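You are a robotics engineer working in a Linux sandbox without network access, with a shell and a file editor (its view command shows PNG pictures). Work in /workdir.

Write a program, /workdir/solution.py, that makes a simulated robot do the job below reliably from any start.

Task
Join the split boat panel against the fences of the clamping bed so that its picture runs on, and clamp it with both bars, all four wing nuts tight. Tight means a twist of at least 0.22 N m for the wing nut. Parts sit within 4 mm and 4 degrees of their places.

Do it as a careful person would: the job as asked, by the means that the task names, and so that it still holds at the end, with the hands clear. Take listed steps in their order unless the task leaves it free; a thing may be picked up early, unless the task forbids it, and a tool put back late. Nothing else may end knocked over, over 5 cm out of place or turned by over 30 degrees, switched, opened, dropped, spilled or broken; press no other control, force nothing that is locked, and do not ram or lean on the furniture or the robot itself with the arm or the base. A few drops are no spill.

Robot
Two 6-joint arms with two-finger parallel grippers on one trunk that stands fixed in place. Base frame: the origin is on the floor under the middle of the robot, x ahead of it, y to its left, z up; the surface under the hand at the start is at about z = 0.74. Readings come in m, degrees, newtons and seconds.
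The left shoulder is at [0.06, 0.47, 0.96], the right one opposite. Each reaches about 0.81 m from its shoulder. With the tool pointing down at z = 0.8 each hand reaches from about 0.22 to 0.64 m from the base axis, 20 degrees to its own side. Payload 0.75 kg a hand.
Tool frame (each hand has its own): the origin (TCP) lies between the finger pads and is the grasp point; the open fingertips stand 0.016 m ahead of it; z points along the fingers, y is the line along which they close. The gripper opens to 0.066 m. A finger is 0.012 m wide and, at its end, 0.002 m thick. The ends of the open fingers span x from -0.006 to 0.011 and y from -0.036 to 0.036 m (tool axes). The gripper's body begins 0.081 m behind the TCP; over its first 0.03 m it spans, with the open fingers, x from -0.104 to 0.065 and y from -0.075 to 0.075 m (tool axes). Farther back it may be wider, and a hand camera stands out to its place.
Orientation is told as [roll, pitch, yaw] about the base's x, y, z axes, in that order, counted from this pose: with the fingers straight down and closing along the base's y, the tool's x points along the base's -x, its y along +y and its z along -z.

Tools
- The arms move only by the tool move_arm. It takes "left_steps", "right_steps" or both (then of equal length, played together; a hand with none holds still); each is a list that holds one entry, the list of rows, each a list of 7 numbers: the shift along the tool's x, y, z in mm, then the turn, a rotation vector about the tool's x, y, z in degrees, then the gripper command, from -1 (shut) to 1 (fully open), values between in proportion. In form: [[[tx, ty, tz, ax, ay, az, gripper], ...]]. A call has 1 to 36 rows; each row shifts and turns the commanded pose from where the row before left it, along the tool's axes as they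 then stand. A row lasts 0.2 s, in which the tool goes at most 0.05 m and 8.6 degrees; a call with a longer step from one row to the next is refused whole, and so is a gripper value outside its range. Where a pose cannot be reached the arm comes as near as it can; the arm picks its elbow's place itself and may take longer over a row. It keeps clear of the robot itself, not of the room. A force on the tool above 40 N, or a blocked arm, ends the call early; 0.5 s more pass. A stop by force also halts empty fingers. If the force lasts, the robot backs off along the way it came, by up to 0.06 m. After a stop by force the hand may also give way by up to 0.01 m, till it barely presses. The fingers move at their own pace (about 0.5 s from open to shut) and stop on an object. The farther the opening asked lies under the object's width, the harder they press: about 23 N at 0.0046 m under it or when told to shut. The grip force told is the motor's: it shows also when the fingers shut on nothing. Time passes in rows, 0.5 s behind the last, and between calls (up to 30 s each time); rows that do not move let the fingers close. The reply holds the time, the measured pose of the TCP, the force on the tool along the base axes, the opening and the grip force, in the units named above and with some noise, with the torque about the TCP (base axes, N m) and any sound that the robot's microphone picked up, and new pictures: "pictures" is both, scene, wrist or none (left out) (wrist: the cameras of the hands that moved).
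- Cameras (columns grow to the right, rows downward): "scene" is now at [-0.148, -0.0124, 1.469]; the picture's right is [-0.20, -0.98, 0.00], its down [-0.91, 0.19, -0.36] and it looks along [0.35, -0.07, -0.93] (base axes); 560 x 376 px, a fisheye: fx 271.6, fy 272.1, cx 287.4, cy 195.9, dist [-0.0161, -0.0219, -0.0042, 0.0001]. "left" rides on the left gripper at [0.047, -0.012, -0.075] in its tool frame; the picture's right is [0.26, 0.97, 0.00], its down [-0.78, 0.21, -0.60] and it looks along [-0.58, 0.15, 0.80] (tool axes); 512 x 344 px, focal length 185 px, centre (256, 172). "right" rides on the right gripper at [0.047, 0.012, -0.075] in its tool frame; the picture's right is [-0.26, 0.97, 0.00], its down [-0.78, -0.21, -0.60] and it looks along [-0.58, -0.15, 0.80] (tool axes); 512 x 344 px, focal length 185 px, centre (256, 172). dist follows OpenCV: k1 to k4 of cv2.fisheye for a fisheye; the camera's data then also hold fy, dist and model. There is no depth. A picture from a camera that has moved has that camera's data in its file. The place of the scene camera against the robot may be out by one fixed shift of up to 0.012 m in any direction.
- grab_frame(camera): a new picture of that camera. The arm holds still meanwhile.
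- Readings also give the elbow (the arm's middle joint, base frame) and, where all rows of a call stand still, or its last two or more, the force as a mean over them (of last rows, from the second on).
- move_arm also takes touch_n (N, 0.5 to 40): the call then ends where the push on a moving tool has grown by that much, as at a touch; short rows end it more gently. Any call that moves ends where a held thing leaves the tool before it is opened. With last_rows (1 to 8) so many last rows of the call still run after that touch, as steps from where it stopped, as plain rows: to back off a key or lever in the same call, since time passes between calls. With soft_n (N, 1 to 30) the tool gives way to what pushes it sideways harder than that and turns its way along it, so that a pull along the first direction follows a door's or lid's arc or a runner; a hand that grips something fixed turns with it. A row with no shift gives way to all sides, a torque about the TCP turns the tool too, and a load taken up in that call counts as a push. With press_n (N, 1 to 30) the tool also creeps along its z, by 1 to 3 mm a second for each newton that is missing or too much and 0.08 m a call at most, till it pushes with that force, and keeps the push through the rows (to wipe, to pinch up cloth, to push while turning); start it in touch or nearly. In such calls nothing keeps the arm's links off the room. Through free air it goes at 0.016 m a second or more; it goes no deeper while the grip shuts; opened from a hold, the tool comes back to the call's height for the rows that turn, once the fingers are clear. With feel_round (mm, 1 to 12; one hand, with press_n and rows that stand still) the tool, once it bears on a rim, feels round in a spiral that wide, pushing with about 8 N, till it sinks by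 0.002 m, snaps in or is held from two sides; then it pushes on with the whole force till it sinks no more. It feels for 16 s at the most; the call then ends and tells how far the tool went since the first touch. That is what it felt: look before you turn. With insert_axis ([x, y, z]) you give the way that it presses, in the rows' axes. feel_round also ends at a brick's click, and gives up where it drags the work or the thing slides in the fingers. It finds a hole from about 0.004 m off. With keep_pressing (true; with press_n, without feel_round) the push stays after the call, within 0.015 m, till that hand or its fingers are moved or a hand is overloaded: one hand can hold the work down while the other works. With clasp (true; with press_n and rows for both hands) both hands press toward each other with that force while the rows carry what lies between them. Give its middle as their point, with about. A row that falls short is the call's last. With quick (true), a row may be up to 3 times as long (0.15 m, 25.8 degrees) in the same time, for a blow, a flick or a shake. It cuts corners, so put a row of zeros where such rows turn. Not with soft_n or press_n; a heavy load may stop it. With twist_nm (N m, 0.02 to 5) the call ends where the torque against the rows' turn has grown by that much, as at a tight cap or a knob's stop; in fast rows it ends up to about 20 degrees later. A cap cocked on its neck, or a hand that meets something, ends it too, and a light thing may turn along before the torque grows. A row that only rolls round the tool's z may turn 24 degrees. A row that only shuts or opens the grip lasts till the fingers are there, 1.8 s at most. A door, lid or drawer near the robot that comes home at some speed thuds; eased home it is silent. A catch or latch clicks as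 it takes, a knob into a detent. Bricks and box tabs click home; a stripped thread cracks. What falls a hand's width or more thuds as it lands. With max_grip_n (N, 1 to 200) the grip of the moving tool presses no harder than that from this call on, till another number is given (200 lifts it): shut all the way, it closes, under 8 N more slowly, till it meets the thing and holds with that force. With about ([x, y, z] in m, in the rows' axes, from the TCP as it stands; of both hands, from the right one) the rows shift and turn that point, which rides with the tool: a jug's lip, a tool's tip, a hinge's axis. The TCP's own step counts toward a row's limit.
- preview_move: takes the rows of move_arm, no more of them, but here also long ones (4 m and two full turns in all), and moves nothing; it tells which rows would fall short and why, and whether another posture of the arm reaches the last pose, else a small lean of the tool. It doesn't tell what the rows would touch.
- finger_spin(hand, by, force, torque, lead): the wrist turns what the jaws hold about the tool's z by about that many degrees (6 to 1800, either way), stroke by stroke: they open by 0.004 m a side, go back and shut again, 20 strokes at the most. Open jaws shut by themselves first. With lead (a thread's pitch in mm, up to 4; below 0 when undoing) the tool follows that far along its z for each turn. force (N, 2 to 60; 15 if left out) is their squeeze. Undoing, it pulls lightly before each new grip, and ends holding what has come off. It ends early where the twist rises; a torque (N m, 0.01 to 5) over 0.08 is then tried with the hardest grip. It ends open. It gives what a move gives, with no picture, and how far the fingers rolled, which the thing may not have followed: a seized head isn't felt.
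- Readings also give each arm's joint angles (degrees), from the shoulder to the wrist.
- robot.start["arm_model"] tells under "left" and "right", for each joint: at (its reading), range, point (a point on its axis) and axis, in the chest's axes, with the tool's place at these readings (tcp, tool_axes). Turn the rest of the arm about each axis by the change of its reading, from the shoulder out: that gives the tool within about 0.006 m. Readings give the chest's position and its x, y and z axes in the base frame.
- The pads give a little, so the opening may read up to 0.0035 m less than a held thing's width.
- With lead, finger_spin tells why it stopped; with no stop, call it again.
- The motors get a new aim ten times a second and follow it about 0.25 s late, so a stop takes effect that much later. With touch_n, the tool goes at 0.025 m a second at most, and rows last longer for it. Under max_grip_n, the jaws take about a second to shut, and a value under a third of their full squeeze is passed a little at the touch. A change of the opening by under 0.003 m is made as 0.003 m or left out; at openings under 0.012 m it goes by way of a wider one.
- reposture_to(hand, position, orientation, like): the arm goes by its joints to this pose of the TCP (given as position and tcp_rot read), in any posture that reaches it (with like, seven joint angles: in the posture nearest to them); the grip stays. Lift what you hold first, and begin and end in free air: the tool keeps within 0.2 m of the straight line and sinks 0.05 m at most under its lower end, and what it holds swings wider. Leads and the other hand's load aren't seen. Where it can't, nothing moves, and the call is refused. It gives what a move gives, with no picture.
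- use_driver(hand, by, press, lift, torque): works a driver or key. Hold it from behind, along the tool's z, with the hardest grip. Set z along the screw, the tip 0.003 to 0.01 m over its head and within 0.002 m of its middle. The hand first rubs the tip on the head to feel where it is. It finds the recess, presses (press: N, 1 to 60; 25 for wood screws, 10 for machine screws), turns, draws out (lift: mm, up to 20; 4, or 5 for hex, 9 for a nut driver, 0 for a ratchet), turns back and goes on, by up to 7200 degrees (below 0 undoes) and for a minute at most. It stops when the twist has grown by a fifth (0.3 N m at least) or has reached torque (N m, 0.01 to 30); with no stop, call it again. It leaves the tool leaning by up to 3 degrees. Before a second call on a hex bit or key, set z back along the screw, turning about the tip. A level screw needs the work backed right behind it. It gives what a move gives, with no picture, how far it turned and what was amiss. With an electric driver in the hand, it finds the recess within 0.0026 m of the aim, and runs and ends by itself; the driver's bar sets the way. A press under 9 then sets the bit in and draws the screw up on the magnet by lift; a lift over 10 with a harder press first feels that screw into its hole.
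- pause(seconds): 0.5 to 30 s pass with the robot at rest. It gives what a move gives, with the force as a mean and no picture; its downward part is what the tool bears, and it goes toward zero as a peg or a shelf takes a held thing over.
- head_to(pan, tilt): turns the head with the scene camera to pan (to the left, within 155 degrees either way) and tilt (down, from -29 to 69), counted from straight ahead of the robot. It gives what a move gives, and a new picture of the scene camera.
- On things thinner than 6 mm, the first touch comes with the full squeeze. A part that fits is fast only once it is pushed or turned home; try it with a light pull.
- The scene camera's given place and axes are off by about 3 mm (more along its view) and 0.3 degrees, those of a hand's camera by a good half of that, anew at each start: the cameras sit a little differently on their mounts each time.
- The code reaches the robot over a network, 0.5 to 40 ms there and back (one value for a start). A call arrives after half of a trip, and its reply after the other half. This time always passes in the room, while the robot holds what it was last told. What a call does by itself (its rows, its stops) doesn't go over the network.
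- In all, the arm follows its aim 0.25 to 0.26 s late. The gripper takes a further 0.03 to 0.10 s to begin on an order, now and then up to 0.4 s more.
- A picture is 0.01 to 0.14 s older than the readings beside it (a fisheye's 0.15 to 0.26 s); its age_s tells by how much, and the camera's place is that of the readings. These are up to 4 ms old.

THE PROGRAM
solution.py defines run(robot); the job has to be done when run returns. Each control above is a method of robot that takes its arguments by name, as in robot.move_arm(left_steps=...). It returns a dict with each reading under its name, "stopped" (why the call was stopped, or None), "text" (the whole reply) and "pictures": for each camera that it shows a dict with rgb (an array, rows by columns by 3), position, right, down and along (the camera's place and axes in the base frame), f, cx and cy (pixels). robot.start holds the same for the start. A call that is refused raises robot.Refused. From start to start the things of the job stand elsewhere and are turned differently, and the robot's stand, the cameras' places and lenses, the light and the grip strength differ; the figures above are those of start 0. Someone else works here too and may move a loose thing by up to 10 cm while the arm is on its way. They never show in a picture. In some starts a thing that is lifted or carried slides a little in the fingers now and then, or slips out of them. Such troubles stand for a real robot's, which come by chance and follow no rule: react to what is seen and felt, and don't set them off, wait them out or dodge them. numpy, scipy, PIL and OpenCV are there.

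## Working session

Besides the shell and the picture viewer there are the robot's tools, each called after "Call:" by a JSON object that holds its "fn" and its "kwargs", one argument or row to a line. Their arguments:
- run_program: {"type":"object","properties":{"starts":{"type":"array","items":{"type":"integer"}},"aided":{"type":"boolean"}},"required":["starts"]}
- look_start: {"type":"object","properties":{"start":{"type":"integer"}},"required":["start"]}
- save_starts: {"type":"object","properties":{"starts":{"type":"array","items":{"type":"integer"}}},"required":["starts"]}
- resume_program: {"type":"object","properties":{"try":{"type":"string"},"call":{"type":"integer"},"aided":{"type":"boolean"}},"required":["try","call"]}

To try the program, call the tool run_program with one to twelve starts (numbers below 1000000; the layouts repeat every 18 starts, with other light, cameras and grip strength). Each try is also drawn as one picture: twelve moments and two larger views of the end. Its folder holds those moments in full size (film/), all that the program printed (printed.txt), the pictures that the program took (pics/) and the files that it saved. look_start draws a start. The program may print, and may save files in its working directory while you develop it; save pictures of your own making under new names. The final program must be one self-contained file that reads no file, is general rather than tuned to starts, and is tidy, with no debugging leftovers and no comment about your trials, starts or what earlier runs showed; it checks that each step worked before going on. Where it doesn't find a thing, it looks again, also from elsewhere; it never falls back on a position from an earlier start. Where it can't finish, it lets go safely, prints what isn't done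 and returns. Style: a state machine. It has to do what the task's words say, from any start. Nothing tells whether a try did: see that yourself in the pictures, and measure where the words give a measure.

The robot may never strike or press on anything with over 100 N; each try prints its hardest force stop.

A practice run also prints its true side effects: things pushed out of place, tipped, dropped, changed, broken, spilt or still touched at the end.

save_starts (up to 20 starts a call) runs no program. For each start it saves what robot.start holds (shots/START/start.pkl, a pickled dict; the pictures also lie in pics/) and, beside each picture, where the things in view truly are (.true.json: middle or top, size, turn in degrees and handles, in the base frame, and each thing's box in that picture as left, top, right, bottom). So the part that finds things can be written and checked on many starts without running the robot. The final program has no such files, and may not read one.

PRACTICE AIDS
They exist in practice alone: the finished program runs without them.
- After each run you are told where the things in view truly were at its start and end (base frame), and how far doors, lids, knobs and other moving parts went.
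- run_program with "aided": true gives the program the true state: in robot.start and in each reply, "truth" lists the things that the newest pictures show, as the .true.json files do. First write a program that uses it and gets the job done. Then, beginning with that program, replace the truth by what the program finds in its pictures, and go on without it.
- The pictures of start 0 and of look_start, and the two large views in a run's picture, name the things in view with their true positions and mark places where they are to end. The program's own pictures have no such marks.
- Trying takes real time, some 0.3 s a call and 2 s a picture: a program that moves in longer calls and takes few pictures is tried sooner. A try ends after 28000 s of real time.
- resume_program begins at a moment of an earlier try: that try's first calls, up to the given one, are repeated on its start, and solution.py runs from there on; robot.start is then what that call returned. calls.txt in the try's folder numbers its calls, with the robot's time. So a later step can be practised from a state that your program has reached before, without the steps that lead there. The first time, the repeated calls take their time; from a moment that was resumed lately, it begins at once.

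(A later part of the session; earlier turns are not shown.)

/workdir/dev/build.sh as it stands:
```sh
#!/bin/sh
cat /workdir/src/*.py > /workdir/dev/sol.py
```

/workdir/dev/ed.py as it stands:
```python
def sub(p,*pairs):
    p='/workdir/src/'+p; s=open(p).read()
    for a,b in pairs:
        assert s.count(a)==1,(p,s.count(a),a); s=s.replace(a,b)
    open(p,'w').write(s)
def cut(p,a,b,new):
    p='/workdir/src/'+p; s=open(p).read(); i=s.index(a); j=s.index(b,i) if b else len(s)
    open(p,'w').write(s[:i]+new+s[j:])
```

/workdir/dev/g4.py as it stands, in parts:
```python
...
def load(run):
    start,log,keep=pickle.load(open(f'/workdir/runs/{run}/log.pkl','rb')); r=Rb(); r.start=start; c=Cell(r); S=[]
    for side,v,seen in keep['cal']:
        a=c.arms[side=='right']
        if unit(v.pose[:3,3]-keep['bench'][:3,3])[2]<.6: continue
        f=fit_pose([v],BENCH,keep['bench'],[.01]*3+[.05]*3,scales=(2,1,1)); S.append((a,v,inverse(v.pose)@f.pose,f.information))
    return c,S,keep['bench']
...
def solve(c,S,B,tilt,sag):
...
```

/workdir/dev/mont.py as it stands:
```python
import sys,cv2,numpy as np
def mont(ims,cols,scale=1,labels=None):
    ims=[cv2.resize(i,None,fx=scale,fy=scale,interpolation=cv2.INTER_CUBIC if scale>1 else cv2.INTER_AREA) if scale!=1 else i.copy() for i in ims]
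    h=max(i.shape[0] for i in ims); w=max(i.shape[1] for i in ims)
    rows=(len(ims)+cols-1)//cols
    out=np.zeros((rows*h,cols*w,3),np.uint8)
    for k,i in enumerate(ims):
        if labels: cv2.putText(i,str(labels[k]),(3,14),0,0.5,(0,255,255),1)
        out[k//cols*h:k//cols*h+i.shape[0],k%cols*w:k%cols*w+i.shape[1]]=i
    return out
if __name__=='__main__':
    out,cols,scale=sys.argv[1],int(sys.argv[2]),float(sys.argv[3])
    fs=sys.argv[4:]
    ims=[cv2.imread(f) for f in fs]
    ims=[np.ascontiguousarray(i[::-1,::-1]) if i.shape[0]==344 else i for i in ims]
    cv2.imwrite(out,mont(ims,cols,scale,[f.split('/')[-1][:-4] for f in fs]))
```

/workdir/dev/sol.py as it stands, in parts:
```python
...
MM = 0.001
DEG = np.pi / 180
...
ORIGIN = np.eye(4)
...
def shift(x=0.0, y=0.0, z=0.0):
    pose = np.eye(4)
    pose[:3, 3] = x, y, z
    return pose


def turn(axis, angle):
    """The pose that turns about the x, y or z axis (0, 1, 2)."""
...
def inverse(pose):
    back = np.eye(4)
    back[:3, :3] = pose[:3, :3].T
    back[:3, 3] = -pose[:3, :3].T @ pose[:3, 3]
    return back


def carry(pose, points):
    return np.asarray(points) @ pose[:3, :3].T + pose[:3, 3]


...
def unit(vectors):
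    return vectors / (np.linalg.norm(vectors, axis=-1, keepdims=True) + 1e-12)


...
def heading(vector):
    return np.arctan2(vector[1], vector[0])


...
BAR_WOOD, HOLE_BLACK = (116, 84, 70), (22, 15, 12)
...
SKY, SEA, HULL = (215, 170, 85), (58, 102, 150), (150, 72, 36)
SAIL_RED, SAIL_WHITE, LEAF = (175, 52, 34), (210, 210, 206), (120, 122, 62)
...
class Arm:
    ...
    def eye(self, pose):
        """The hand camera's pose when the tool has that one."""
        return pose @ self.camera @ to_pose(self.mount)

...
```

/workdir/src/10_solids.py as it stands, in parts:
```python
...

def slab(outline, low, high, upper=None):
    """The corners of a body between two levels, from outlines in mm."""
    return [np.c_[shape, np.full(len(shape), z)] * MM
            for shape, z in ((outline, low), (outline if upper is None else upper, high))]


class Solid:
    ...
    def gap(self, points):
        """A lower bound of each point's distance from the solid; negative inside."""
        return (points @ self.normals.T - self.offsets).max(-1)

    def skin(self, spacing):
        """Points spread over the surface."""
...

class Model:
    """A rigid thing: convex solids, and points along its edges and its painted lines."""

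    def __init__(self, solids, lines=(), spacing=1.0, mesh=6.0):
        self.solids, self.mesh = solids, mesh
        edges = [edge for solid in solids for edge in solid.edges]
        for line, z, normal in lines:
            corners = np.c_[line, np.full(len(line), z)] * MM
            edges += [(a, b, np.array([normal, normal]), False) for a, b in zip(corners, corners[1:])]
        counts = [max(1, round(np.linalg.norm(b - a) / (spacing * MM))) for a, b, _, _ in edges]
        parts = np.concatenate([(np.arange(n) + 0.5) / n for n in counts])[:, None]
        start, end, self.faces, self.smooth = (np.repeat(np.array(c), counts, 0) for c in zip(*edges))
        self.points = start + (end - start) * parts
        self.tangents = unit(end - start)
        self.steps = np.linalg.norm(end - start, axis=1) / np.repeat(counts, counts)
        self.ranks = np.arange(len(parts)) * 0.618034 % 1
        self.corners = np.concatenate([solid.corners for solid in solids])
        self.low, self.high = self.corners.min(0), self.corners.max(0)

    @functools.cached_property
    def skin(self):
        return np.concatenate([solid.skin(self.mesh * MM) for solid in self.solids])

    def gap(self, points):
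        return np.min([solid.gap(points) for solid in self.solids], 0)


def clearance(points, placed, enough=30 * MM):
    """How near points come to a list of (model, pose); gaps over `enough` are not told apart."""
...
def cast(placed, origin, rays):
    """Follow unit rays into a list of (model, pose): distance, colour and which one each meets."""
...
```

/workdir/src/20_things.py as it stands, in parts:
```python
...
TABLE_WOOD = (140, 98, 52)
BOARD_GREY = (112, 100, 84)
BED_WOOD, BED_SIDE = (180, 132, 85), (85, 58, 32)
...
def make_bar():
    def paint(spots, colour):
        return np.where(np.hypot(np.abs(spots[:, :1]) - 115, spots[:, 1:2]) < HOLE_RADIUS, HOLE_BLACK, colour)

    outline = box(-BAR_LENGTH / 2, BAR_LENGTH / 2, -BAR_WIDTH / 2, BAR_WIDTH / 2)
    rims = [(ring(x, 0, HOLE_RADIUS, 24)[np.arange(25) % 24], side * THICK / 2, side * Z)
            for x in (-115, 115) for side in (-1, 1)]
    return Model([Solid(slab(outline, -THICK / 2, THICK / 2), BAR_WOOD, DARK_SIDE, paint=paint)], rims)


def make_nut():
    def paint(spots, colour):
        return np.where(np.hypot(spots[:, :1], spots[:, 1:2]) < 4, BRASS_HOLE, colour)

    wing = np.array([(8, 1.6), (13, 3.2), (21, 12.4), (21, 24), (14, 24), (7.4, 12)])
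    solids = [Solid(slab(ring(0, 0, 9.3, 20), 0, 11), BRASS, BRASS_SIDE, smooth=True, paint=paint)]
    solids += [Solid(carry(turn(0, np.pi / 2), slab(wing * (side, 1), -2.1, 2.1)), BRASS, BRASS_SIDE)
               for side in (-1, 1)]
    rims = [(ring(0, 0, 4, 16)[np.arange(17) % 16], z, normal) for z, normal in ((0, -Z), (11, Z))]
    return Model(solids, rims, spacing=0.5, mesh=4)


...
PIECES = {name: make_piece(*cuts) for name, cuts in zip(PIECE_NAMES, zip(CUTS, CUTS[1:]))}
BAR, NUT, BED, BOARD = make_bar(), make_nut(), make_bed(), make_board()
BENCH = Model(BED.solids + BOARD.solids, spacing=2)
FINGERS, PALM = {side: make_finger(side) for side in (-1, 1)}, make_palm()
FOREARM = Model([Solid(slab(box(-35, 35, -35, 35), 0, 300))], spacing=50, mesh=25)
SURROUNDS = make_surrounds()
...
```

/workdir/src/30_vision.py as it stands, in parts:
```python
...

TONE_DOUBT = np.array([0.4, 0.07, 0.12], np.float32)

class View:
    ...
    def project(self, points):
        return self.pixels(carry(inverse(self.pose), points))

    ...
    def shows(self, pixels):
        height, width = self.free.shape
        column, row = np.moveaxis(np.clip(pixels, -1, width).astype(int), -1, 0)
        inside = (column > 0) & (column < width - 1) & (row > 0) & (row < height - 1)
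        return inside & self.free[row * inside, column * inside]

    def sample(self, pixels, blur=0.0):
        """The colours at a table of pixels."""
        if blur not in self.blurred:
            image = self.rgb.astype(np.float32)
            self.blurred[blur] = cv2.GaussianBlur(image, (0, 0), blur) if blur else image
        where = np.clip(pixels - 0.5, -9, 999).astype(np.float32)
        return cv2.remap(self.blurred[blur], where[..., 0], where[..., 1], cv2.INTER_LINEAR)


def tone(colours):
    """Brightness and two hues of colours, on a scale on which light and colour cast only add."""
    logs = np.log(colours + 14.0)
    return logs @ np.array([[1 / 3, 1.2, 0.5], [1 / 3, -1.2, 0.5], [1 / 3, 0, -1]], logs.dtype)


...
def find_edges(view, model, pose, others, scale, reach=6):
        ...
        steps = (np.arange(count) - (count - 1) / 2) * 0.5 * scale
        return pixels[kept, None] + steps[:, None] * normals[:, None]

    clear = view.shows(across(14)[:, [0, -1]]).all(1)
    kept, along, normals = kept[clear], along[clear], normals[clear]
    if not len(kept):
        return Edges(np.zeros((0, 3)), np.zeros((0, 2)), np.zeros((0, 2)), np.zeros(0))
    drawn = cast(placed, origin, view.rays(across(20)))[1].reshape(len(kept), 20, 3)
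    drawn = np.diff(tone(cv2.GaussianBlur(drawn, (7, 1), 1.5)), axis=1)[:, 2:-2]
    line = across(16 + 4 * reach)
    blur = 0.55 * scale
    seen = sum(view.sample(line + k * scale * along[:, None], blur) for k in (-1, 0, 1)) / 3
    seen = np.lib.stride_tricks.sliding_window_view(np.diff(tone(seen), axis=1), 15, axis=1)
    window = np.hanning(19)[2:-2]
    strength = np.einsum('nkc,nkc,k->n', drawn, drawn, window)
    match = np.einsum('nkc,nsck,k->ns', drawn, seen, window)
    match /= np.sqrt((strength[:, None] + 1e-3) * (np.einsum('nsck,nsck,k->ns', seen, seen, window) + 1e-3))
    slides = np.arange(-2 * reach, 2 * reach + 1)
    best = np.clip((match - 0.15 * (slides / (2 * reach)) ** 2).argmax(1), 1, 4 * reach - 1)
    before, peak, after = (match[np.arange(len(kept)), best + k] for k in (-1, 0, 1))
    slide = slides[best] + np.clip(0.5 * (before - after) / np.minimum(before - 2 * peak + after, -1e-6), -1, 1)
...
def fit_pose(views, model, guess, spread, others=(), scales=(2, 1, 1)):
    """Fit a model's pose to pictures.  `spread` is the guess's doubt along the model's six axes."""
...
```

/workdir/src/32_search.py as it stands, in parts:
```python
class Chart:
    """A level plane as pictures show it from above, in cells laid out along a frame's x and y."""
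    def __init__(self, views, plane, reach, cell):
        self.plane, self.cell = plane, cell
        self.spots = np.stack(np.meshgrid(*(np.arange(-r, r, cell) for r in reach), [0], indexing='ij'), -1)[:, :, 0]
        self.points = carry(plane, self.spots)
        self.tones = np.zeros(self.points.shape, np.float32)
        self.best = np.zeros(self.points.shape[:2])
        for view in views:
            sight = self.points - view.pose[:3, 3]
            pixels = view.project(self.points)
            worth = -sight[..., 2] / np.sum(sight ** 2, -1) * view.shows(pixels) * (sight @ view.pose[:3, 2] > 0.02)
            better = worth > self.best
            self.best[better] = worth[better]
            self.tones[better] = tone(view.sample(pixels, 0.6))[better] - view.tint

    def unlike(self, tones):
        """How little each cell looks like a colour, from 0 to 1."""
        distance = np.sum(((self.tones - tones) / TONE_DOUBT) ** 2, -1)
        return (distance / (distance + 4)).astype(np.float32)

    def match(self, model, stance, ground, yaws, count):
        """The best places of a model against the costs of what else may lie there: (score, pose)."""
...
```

View /workdir/v/a.png

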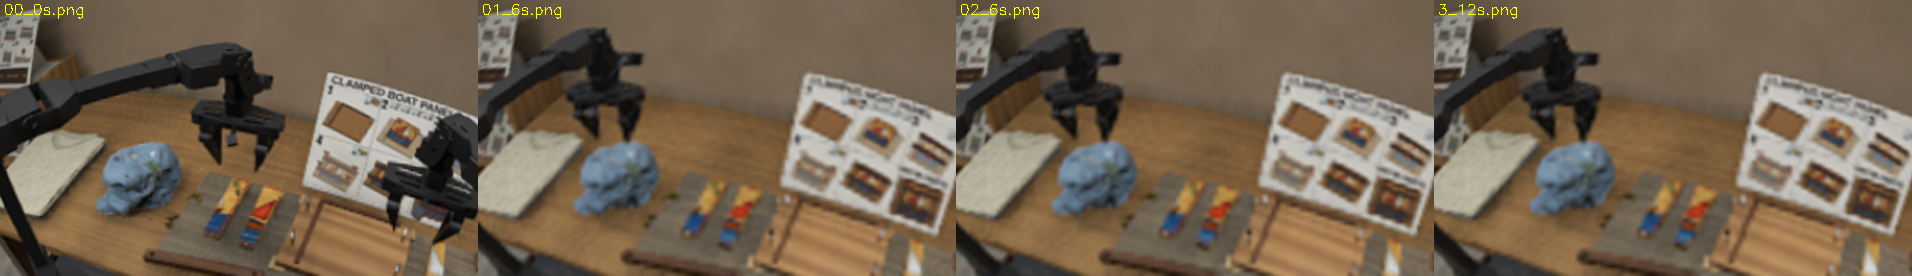

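```bash
cd /workdir/dev; python3 - <<'E'
from ed import *
sub('10_solids.py',("spacing=1.0, mesh=6.0):\n        self.solids, self.mesh = solids, mesh\n","spacing=1.0, mesh=6.0, cues=None):\n        self.solids, self.mesh, self.cues = solids, mesh, PLAIN_CUES if cues is None else cues\n"),
("class Model:\n    \"\"\"A rigid thing: convex solids, and points along its edges and its painted lines.\"\"\"\n",
 "class Model:\n    \"\"\"A rigid thing: convex solids, and points along its edges and its painted lines.\n\n    `cues` mixes the three tones into the channels in which the thing's edges are looked for.\n    \"\"\"\n"),
("def slab(","PLAIN_CUES = np.array([[1, 0, 0], [0, 1, 1.8], [0, 0, 1]], np.float32)\n\n\ndef slab("))
sub('20_things.py',("spacing=0.5, mesh=4)","spacing=0.5, mesh=4, cues=np.diag(np.float32([0.3, 0.2, 1.3])))"),
("paint=paint)], rims)","paint=paint)], rims,\n                 cues=np.diag(np.float32([0.6, 1, 1])))"))
sub('30_vision.py',("[0.4, 0.07, 0.12]","[0.4, 0.11, 0.1]"),
('''    """Brightness and two hues of colours, on a scale on which light and colour cast only add."""''','''    """Brightness, redness and yellowness, on a scale on which light and colour cast only add.

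    The yellowness is nil for grey and for plain wood, high for brass and low for the dark bars.
    """'''),
("[[1 / 3, 1.2, 0.5], [1 / 3, -1.2, 0.5], [1 / 3, 0, -1]]","[[1 / 3, 1.2, -1.66], [1 / 3, -1.2, 2.66], [1 / 3, 0, -1]]"),
("np.diff(tone(cv2.GaussianBlur(drawn, (7, 1), 1.5)), axis=1)","np.diff(tone(cv2.GaussianBlur(drawn, (7, 1), 1.5)) @ model.cues, axis=1)"),
("np.diff(tone(seen), axis=1)","np.diff(tone(seen) @ model.cues, axis=1)"),
('''def tone(colours):''','''    def tones(self, pixels, blur=0.6):
        """The tones at a table of pixels, without the picture's own light and colour cast."""
        return tone(self.sample(pixels, blur)) - self.tint


def tone(colours):'''),("cv2.INTER_LINEAR)\n\n\n    def tones","cv2.INTER_LINEAR)\n\n    def tones"))
sub('32_search.py',("tone(view.sample(pixels, 0.6))[better] - view.tint","view.tones(pixels)[better]"))
E
cat > ../src/34_find.py <<'E'
def brassiness(tones):
    """How much tones look like brass, from 0 to 1."""
    return np.clip((tones[..., 2] - 0.08) / 0.12, 0, 1) * np.clip((tones[..., 1] + 0.12) / 0.08, 0, 1)


class Patch:
    """A small window of a picture, square to the line of sight to a point: where it shows brass."""
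    CELL, HALF = 2 * MM, 18

    def __init__(self, view, point, others):
        self.eye = view.pose[:3, 3]
        sight = unit(point - self.eye)
        across = unit(np.cross(sight, view.pose[:3, 1]))
        self.axes = np.array([across, np.cross(sight, across)])
        self.grid = np.stack(np.meshgrid(*[np.arange(-self.HALF, self.HALF + 1)] * 2, indexing='ij'), -1)
        points = point + self.grid @ self.axes * self.CELL
        pixels = view.project(points)
        depth, behind, _ = cast(others, self.eye, unit(points - self.eye).reshape(-1, 3))
        vague = (brassiness(tone(behind)) > 0.5) | (depth < np.linalg.norm(point - self.eye) - 25 * MM)
        self.shown = view.shows(pixels) & ~vague.reshape(pixels.shape[:2])
        self.brass = brassiness(view.tones(pixels)) * self.shown
        self.point = point

    def blob(self):
        """Keep the blob nearest the middle; the point of the window at its centre."""
        count, labels = cv2.connectedComponents(cv2.dilate(np.uint8(self.brass > 0.5), np.ones((2, 2), np.uint8)))
        nearness = np.bincount(labels.ravel(), (self.brass * np.exp(-np.sum(self.grid ** 2, -1) / 100)).ravel())
        self.brass = self.brass * (labels == 1 + nearness[1:].argmax()) if count > 1 else self.brass
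        return self.point + np.tensordot(self.brass, self.grid) / (self.brass.sum() + 1e-6) @ self.axes * self.CELL

    def overlap(self, points):
        """For each cloud of points, the intersection over union of its outline with the brass."""
        size = 2 * self.HALF + 1
        cells = np.clip(np.round((points - self.point) @ self.axes.T / self.CELL).astype(int) + self.HALF, 0, size - 1)
        drawn = np.zeros((len(points), size, size), bool)
        drawn[np.arange(len(points))[:, None], cells[..., 0], cells[..., 1]] = True
        both = np.tensordot(drawn, self.brass)
        return both / (np.sum(drawn & self.shown, (1, 2)) + self.brass.sum() - both + 1e-6)


@functools.cache
def nut_attitudes():
    """Attitudes of a nut about its middle, spread evenly, and a cloud of points inside it in each."""
    grid = np.stack(np.meshgrid(*(np.arange(a, b, 1.4 * MM) for a, b in zip(NUT.low, NUT.high))), -1).reshape(-1, 3)
    gaps = NUT.gap(grid)
    cloud = grid[(gaps < -0.6 * MM) & (gaps > -2 * MM)] - NUT_MIDDLE
    poses = [turn(2, yaw) @ turn(0, tilt * DEG) @ turn(2, spin * DEG)
             for tilt in range(0, 181, 18) for spin in range(0, 180, 18)
             for yaw in np.linspace(0, 2 * np.pi, 1 + int(20 * np.sin(tilt * DEG)), endpoint=False)]
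    return np.array(poses), np.array([carry(pose, cloud) for pose in poses], np.float32)


def facing_views(views, points, most=3):
    """The nearest pictures that show most of these points, newest first among equals."""
    def shown(view):
        ahead = (points - view.pose[:3, 3]) @ view.pose[:3, 2] > 0.02
        return np.mean(view.shows(view.project(points)) & ahead)

    worth = [shown(view) ** 3 / np.linalg.norm(view.pose[:3, 3] - points.mean(0)) for view in views]
    return [views[k] for k in np.argsort(worth)[::-1][:most] if worth[k] > 0.4]


def nut_spots(views, others):
    """Points at which the pictures show a blob of brass, the most likely first."""
    spots = []
    for view in views:
        chart = Chart([view], shift(z=6 * MM), SEARCHED, 2.5 * MM)
        brass = np.float32(brassiness(chart.tones) * (chart.best > 0))
        score = cv2.GaussianBlur(brass, (0, 0), 3.5) - cv2.blur(brass, (31, 31))
        peaks = (score == cv2.dilate(score, np.ones((13, 13), np.uint8))) & (score > 0.17)
        for point, worth in zip(chart.points[peaks], score[peaks] * chart.best[peaks]):
            _, behind, _ = cast(others, view.pose[:3, 3], unit(point - view.pose[:3, 3] + SCATTER))
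            if brassiness(tone(behind)).mean() < 0.3 and SURROUNDS.gap(point + 20 * MM * Z) > 0:
                spots.append((worth, point))
    found = []
    for _, point in sorted(spots, key=lambda spot: -spot[0]):
        if all(np.linalg.norm(point - other) > 25 * MM for other in found):
            found.append(point)
    return found


def fit_nut(views, point, others):
    """The pose of a nut that lies near a point, whatever its attitude; None if there is none."""
    views = facing_views(views, point + SCATTER)
    if not views:
        return None
    for _ in range(2):
        patches = [Patch(view, point, others) for view in views]
        matrix, target = np.diag([0.01, 0.01, 0.1]), np.r_[0.01 * point[:2], 0.1 * 6 * MM]
        for patch in patches:
            middle = patch.blob()
            across = patch.axes.T @ patch.axes * min(1, patch.brass.sum() / 60)
            matrix, target = matrix + across, target + across @ middle
        point = np.linalg.solve(matrix, target)
    attitudes, clouds = nut_attitudes()
    scores = np.mean([patch.overlap(clouds + np.float32(point)) for patch in patches], 0)
    best = None
    for _ in range(4):
        k = scores.argmax()
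        scores[np.sum(attitudes[:, :3, :3] * attitudes[k, :3, :3], (1, 2)) > 2.7] = 0
        fit = fit_pose(views, NUT, shift(*point) @ attitudes[k] @ shift(*-NUT_MIDDLE),
                       [4 * MM] * 3 + [0.25] * 3, others, (1.4, 1, 1))
        cloud = carry(fit.pose, clouds[0] + NUT_MIDDLE)
        fit.likeness = np.mean([patch.overlap(cloud[None]) for patch in patches])
        fit.rest = clearance(carry(fit.pose, NUT.skin), [*others, (SURROUNDS, ORIGIN)])
        fit.worth = fit.share + fit.likeness - abs(fit.rest) / (30 * MM)
        best = fit if best is None or fit.worth > best.worth else best
    return best


def fit_long(views, model, stances, others, count=4):
    """Fits of a piece or a bar at the places where it may lie, the most likely first."""
    chart = Chart(views, shift(z=17 * MM), SEARCHED, 3 * MM)
    ground = np.min([chart.unlike(tone(np.float32(colour))) for colour in (BOARD_GREY, TABLE_WOOD, BED_WOOD)], 0)
    for other, pose in others[1:]:
        ground[other.gap(carry(inverse(pose), chart.points)) < 0] = 0
    fits = []
    for stance in stances:
        yaws = np.arange(0, 180 if model is BAR else 360, 6) * DEG
        for score, place in chart.match(model, stance, np.minimum(ground, 0.8), yaws, count):
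            guess = place @ stance
            guess[2, 3] = 9 * MM
            near = facing_views(views, carry(guess, model.skin[::20]), 4)
            if near and score > 0.08:
                fit = fit_pose(near, model, guess, [8 * MM] * 3 + [0.25, 0.05, 0.08], others, (3, 2, 1, 1))
                fit.likeness = score
                fit.rest = clearance(carry(fit.pose, model.skin), [*others, (SURROUNDS, ORIGIN)])
                fit.worth = fit.share + fit.likeness - abs(fit.rest) / (30 * MM)
                fits.append(fit)
    return sorted(fits, key=lambda fit: -fit.worth)


E
python3 - <<'E'
from ed import *
sub('20_things.py',("FOREARM = ","NUT_MIDDLE = np.array([0, 0, 9.5]) * MM\nFOREARM = "))
sub('34_find.py',("def brassiness","SEARCHED = (0.33, 0.6)      # how far from the bed's middle things are looked for\nSCATTER = np.r_[np.eye(3), -np.eye(3)] * 12 * MM\n\n\ndef brassiness"))
E
sh build.sh; cat > s3.py <<'E'
from dbg import *
M=np.array([[1,0,0],[0,1,1.8],[0,0,1]])
def show(f):
    R=f.pose[:3,:3]; return '(%d,%d,%d|%d/%d s%.2f l%.2f r%.1f)'%(*np.round(f.pose[:3,3]/MM),heading(R[:,0])/DEG,np.arccos(R[2,2])/DEG,f.share,f.likeness,f.rest/MM)
for s in map(int,sys.argv[1:]):
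    keep=pickle.load(open(f'/workdir/runs/009_start{s}/log.pkl','rb'))[2]
    V=keep['survey']+[v for _,v,_ in keep['cal']]
    for v in V: v.tint=np.float32(v.tint@np.linalg.inv(M))
    O=[(BENCH,ORIGIN)]; print('---',s); t=time.time()
    for n,(m,_) in PIECES.items():
        F=fit_long(V,m,[ORIGIN],O,3); print(n[:5],*map(show,F)); O.append((m,F[0].pose))
    F=fit_long(V,BAR,[ORIGIN,turn(0,np.pi/2)],O,3); print('bar',*map(show,F)); t1=time.time()
    for p in nut_spots(V,O):
        f=fit_nut(V,p,O)
        if f: f.pose=f.pose@shift(z=.012); print('nut',p[:2]/MM,show(f))
    print('t',t1-t,time.time()-t1)
E
python3 s3.py 6 14
```

```text
--- 6
sun pTraceback (most recent call last):
  File "/workdir/dev/s3.py", line 11, in <module>
    F=fit_long(V,m,[ORIGIN],O,3); print(n[:5],*map(show,F)); O.append((m,F[0].pose))
                                                                         ~^^^
IndexError: list index out of range
```

```bash
cd /workdir/dev; python3 - <<'E'
from dbg import *
M=np.array([[1,0,0],[0,1,1.8],[0,0,1]])
keep=pickle.load(open(f'/workdir/runs/009_start6/log.pkl','rb'))[2]
V=keep['survey']+[v for _,v,_ in keep['cal']]
for v in V: v.tint=np.float32(v.tint@np.linalg.inv(M))
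c=Chart(V,shift(z=17*MM),SEARCHED,3*MM)
g=np.min([c.unlike(tone(np.float32(colour))) for colour in (BOARD_GREY, TABLE_WOOD, BED_WOOD)], 0)
m=PIECES['sun piece'][0]
print([(s,p[:3,3]) for s,p in c.match(m,ORIGIN,np.minimum(g,.8),np.arange(0,360,6)*DEG,3)])
ims=[g]+[c.unlike(tone(np.float32(k))) for k in (SKY,SEA,SAIL_RED,SAIL_WHITE,BAR_WOOD)]
cv2.imwrite('/workdir/v/a.png',mont([cv2.cvtColor(np.uint8(i[::-1,::-1]*255),8) for i in ims],3,1.3))
E
```

```text
[(np.float32(-0.007883291), array([ 0.33, -0.6 ,  0.02])), (np.float32(-0.0120524075), array([ 0.33, -0.6 ,  0.02])), (np.float32(-0.013237881), array([-0.33, -0.6 ,  0.02]))]
```

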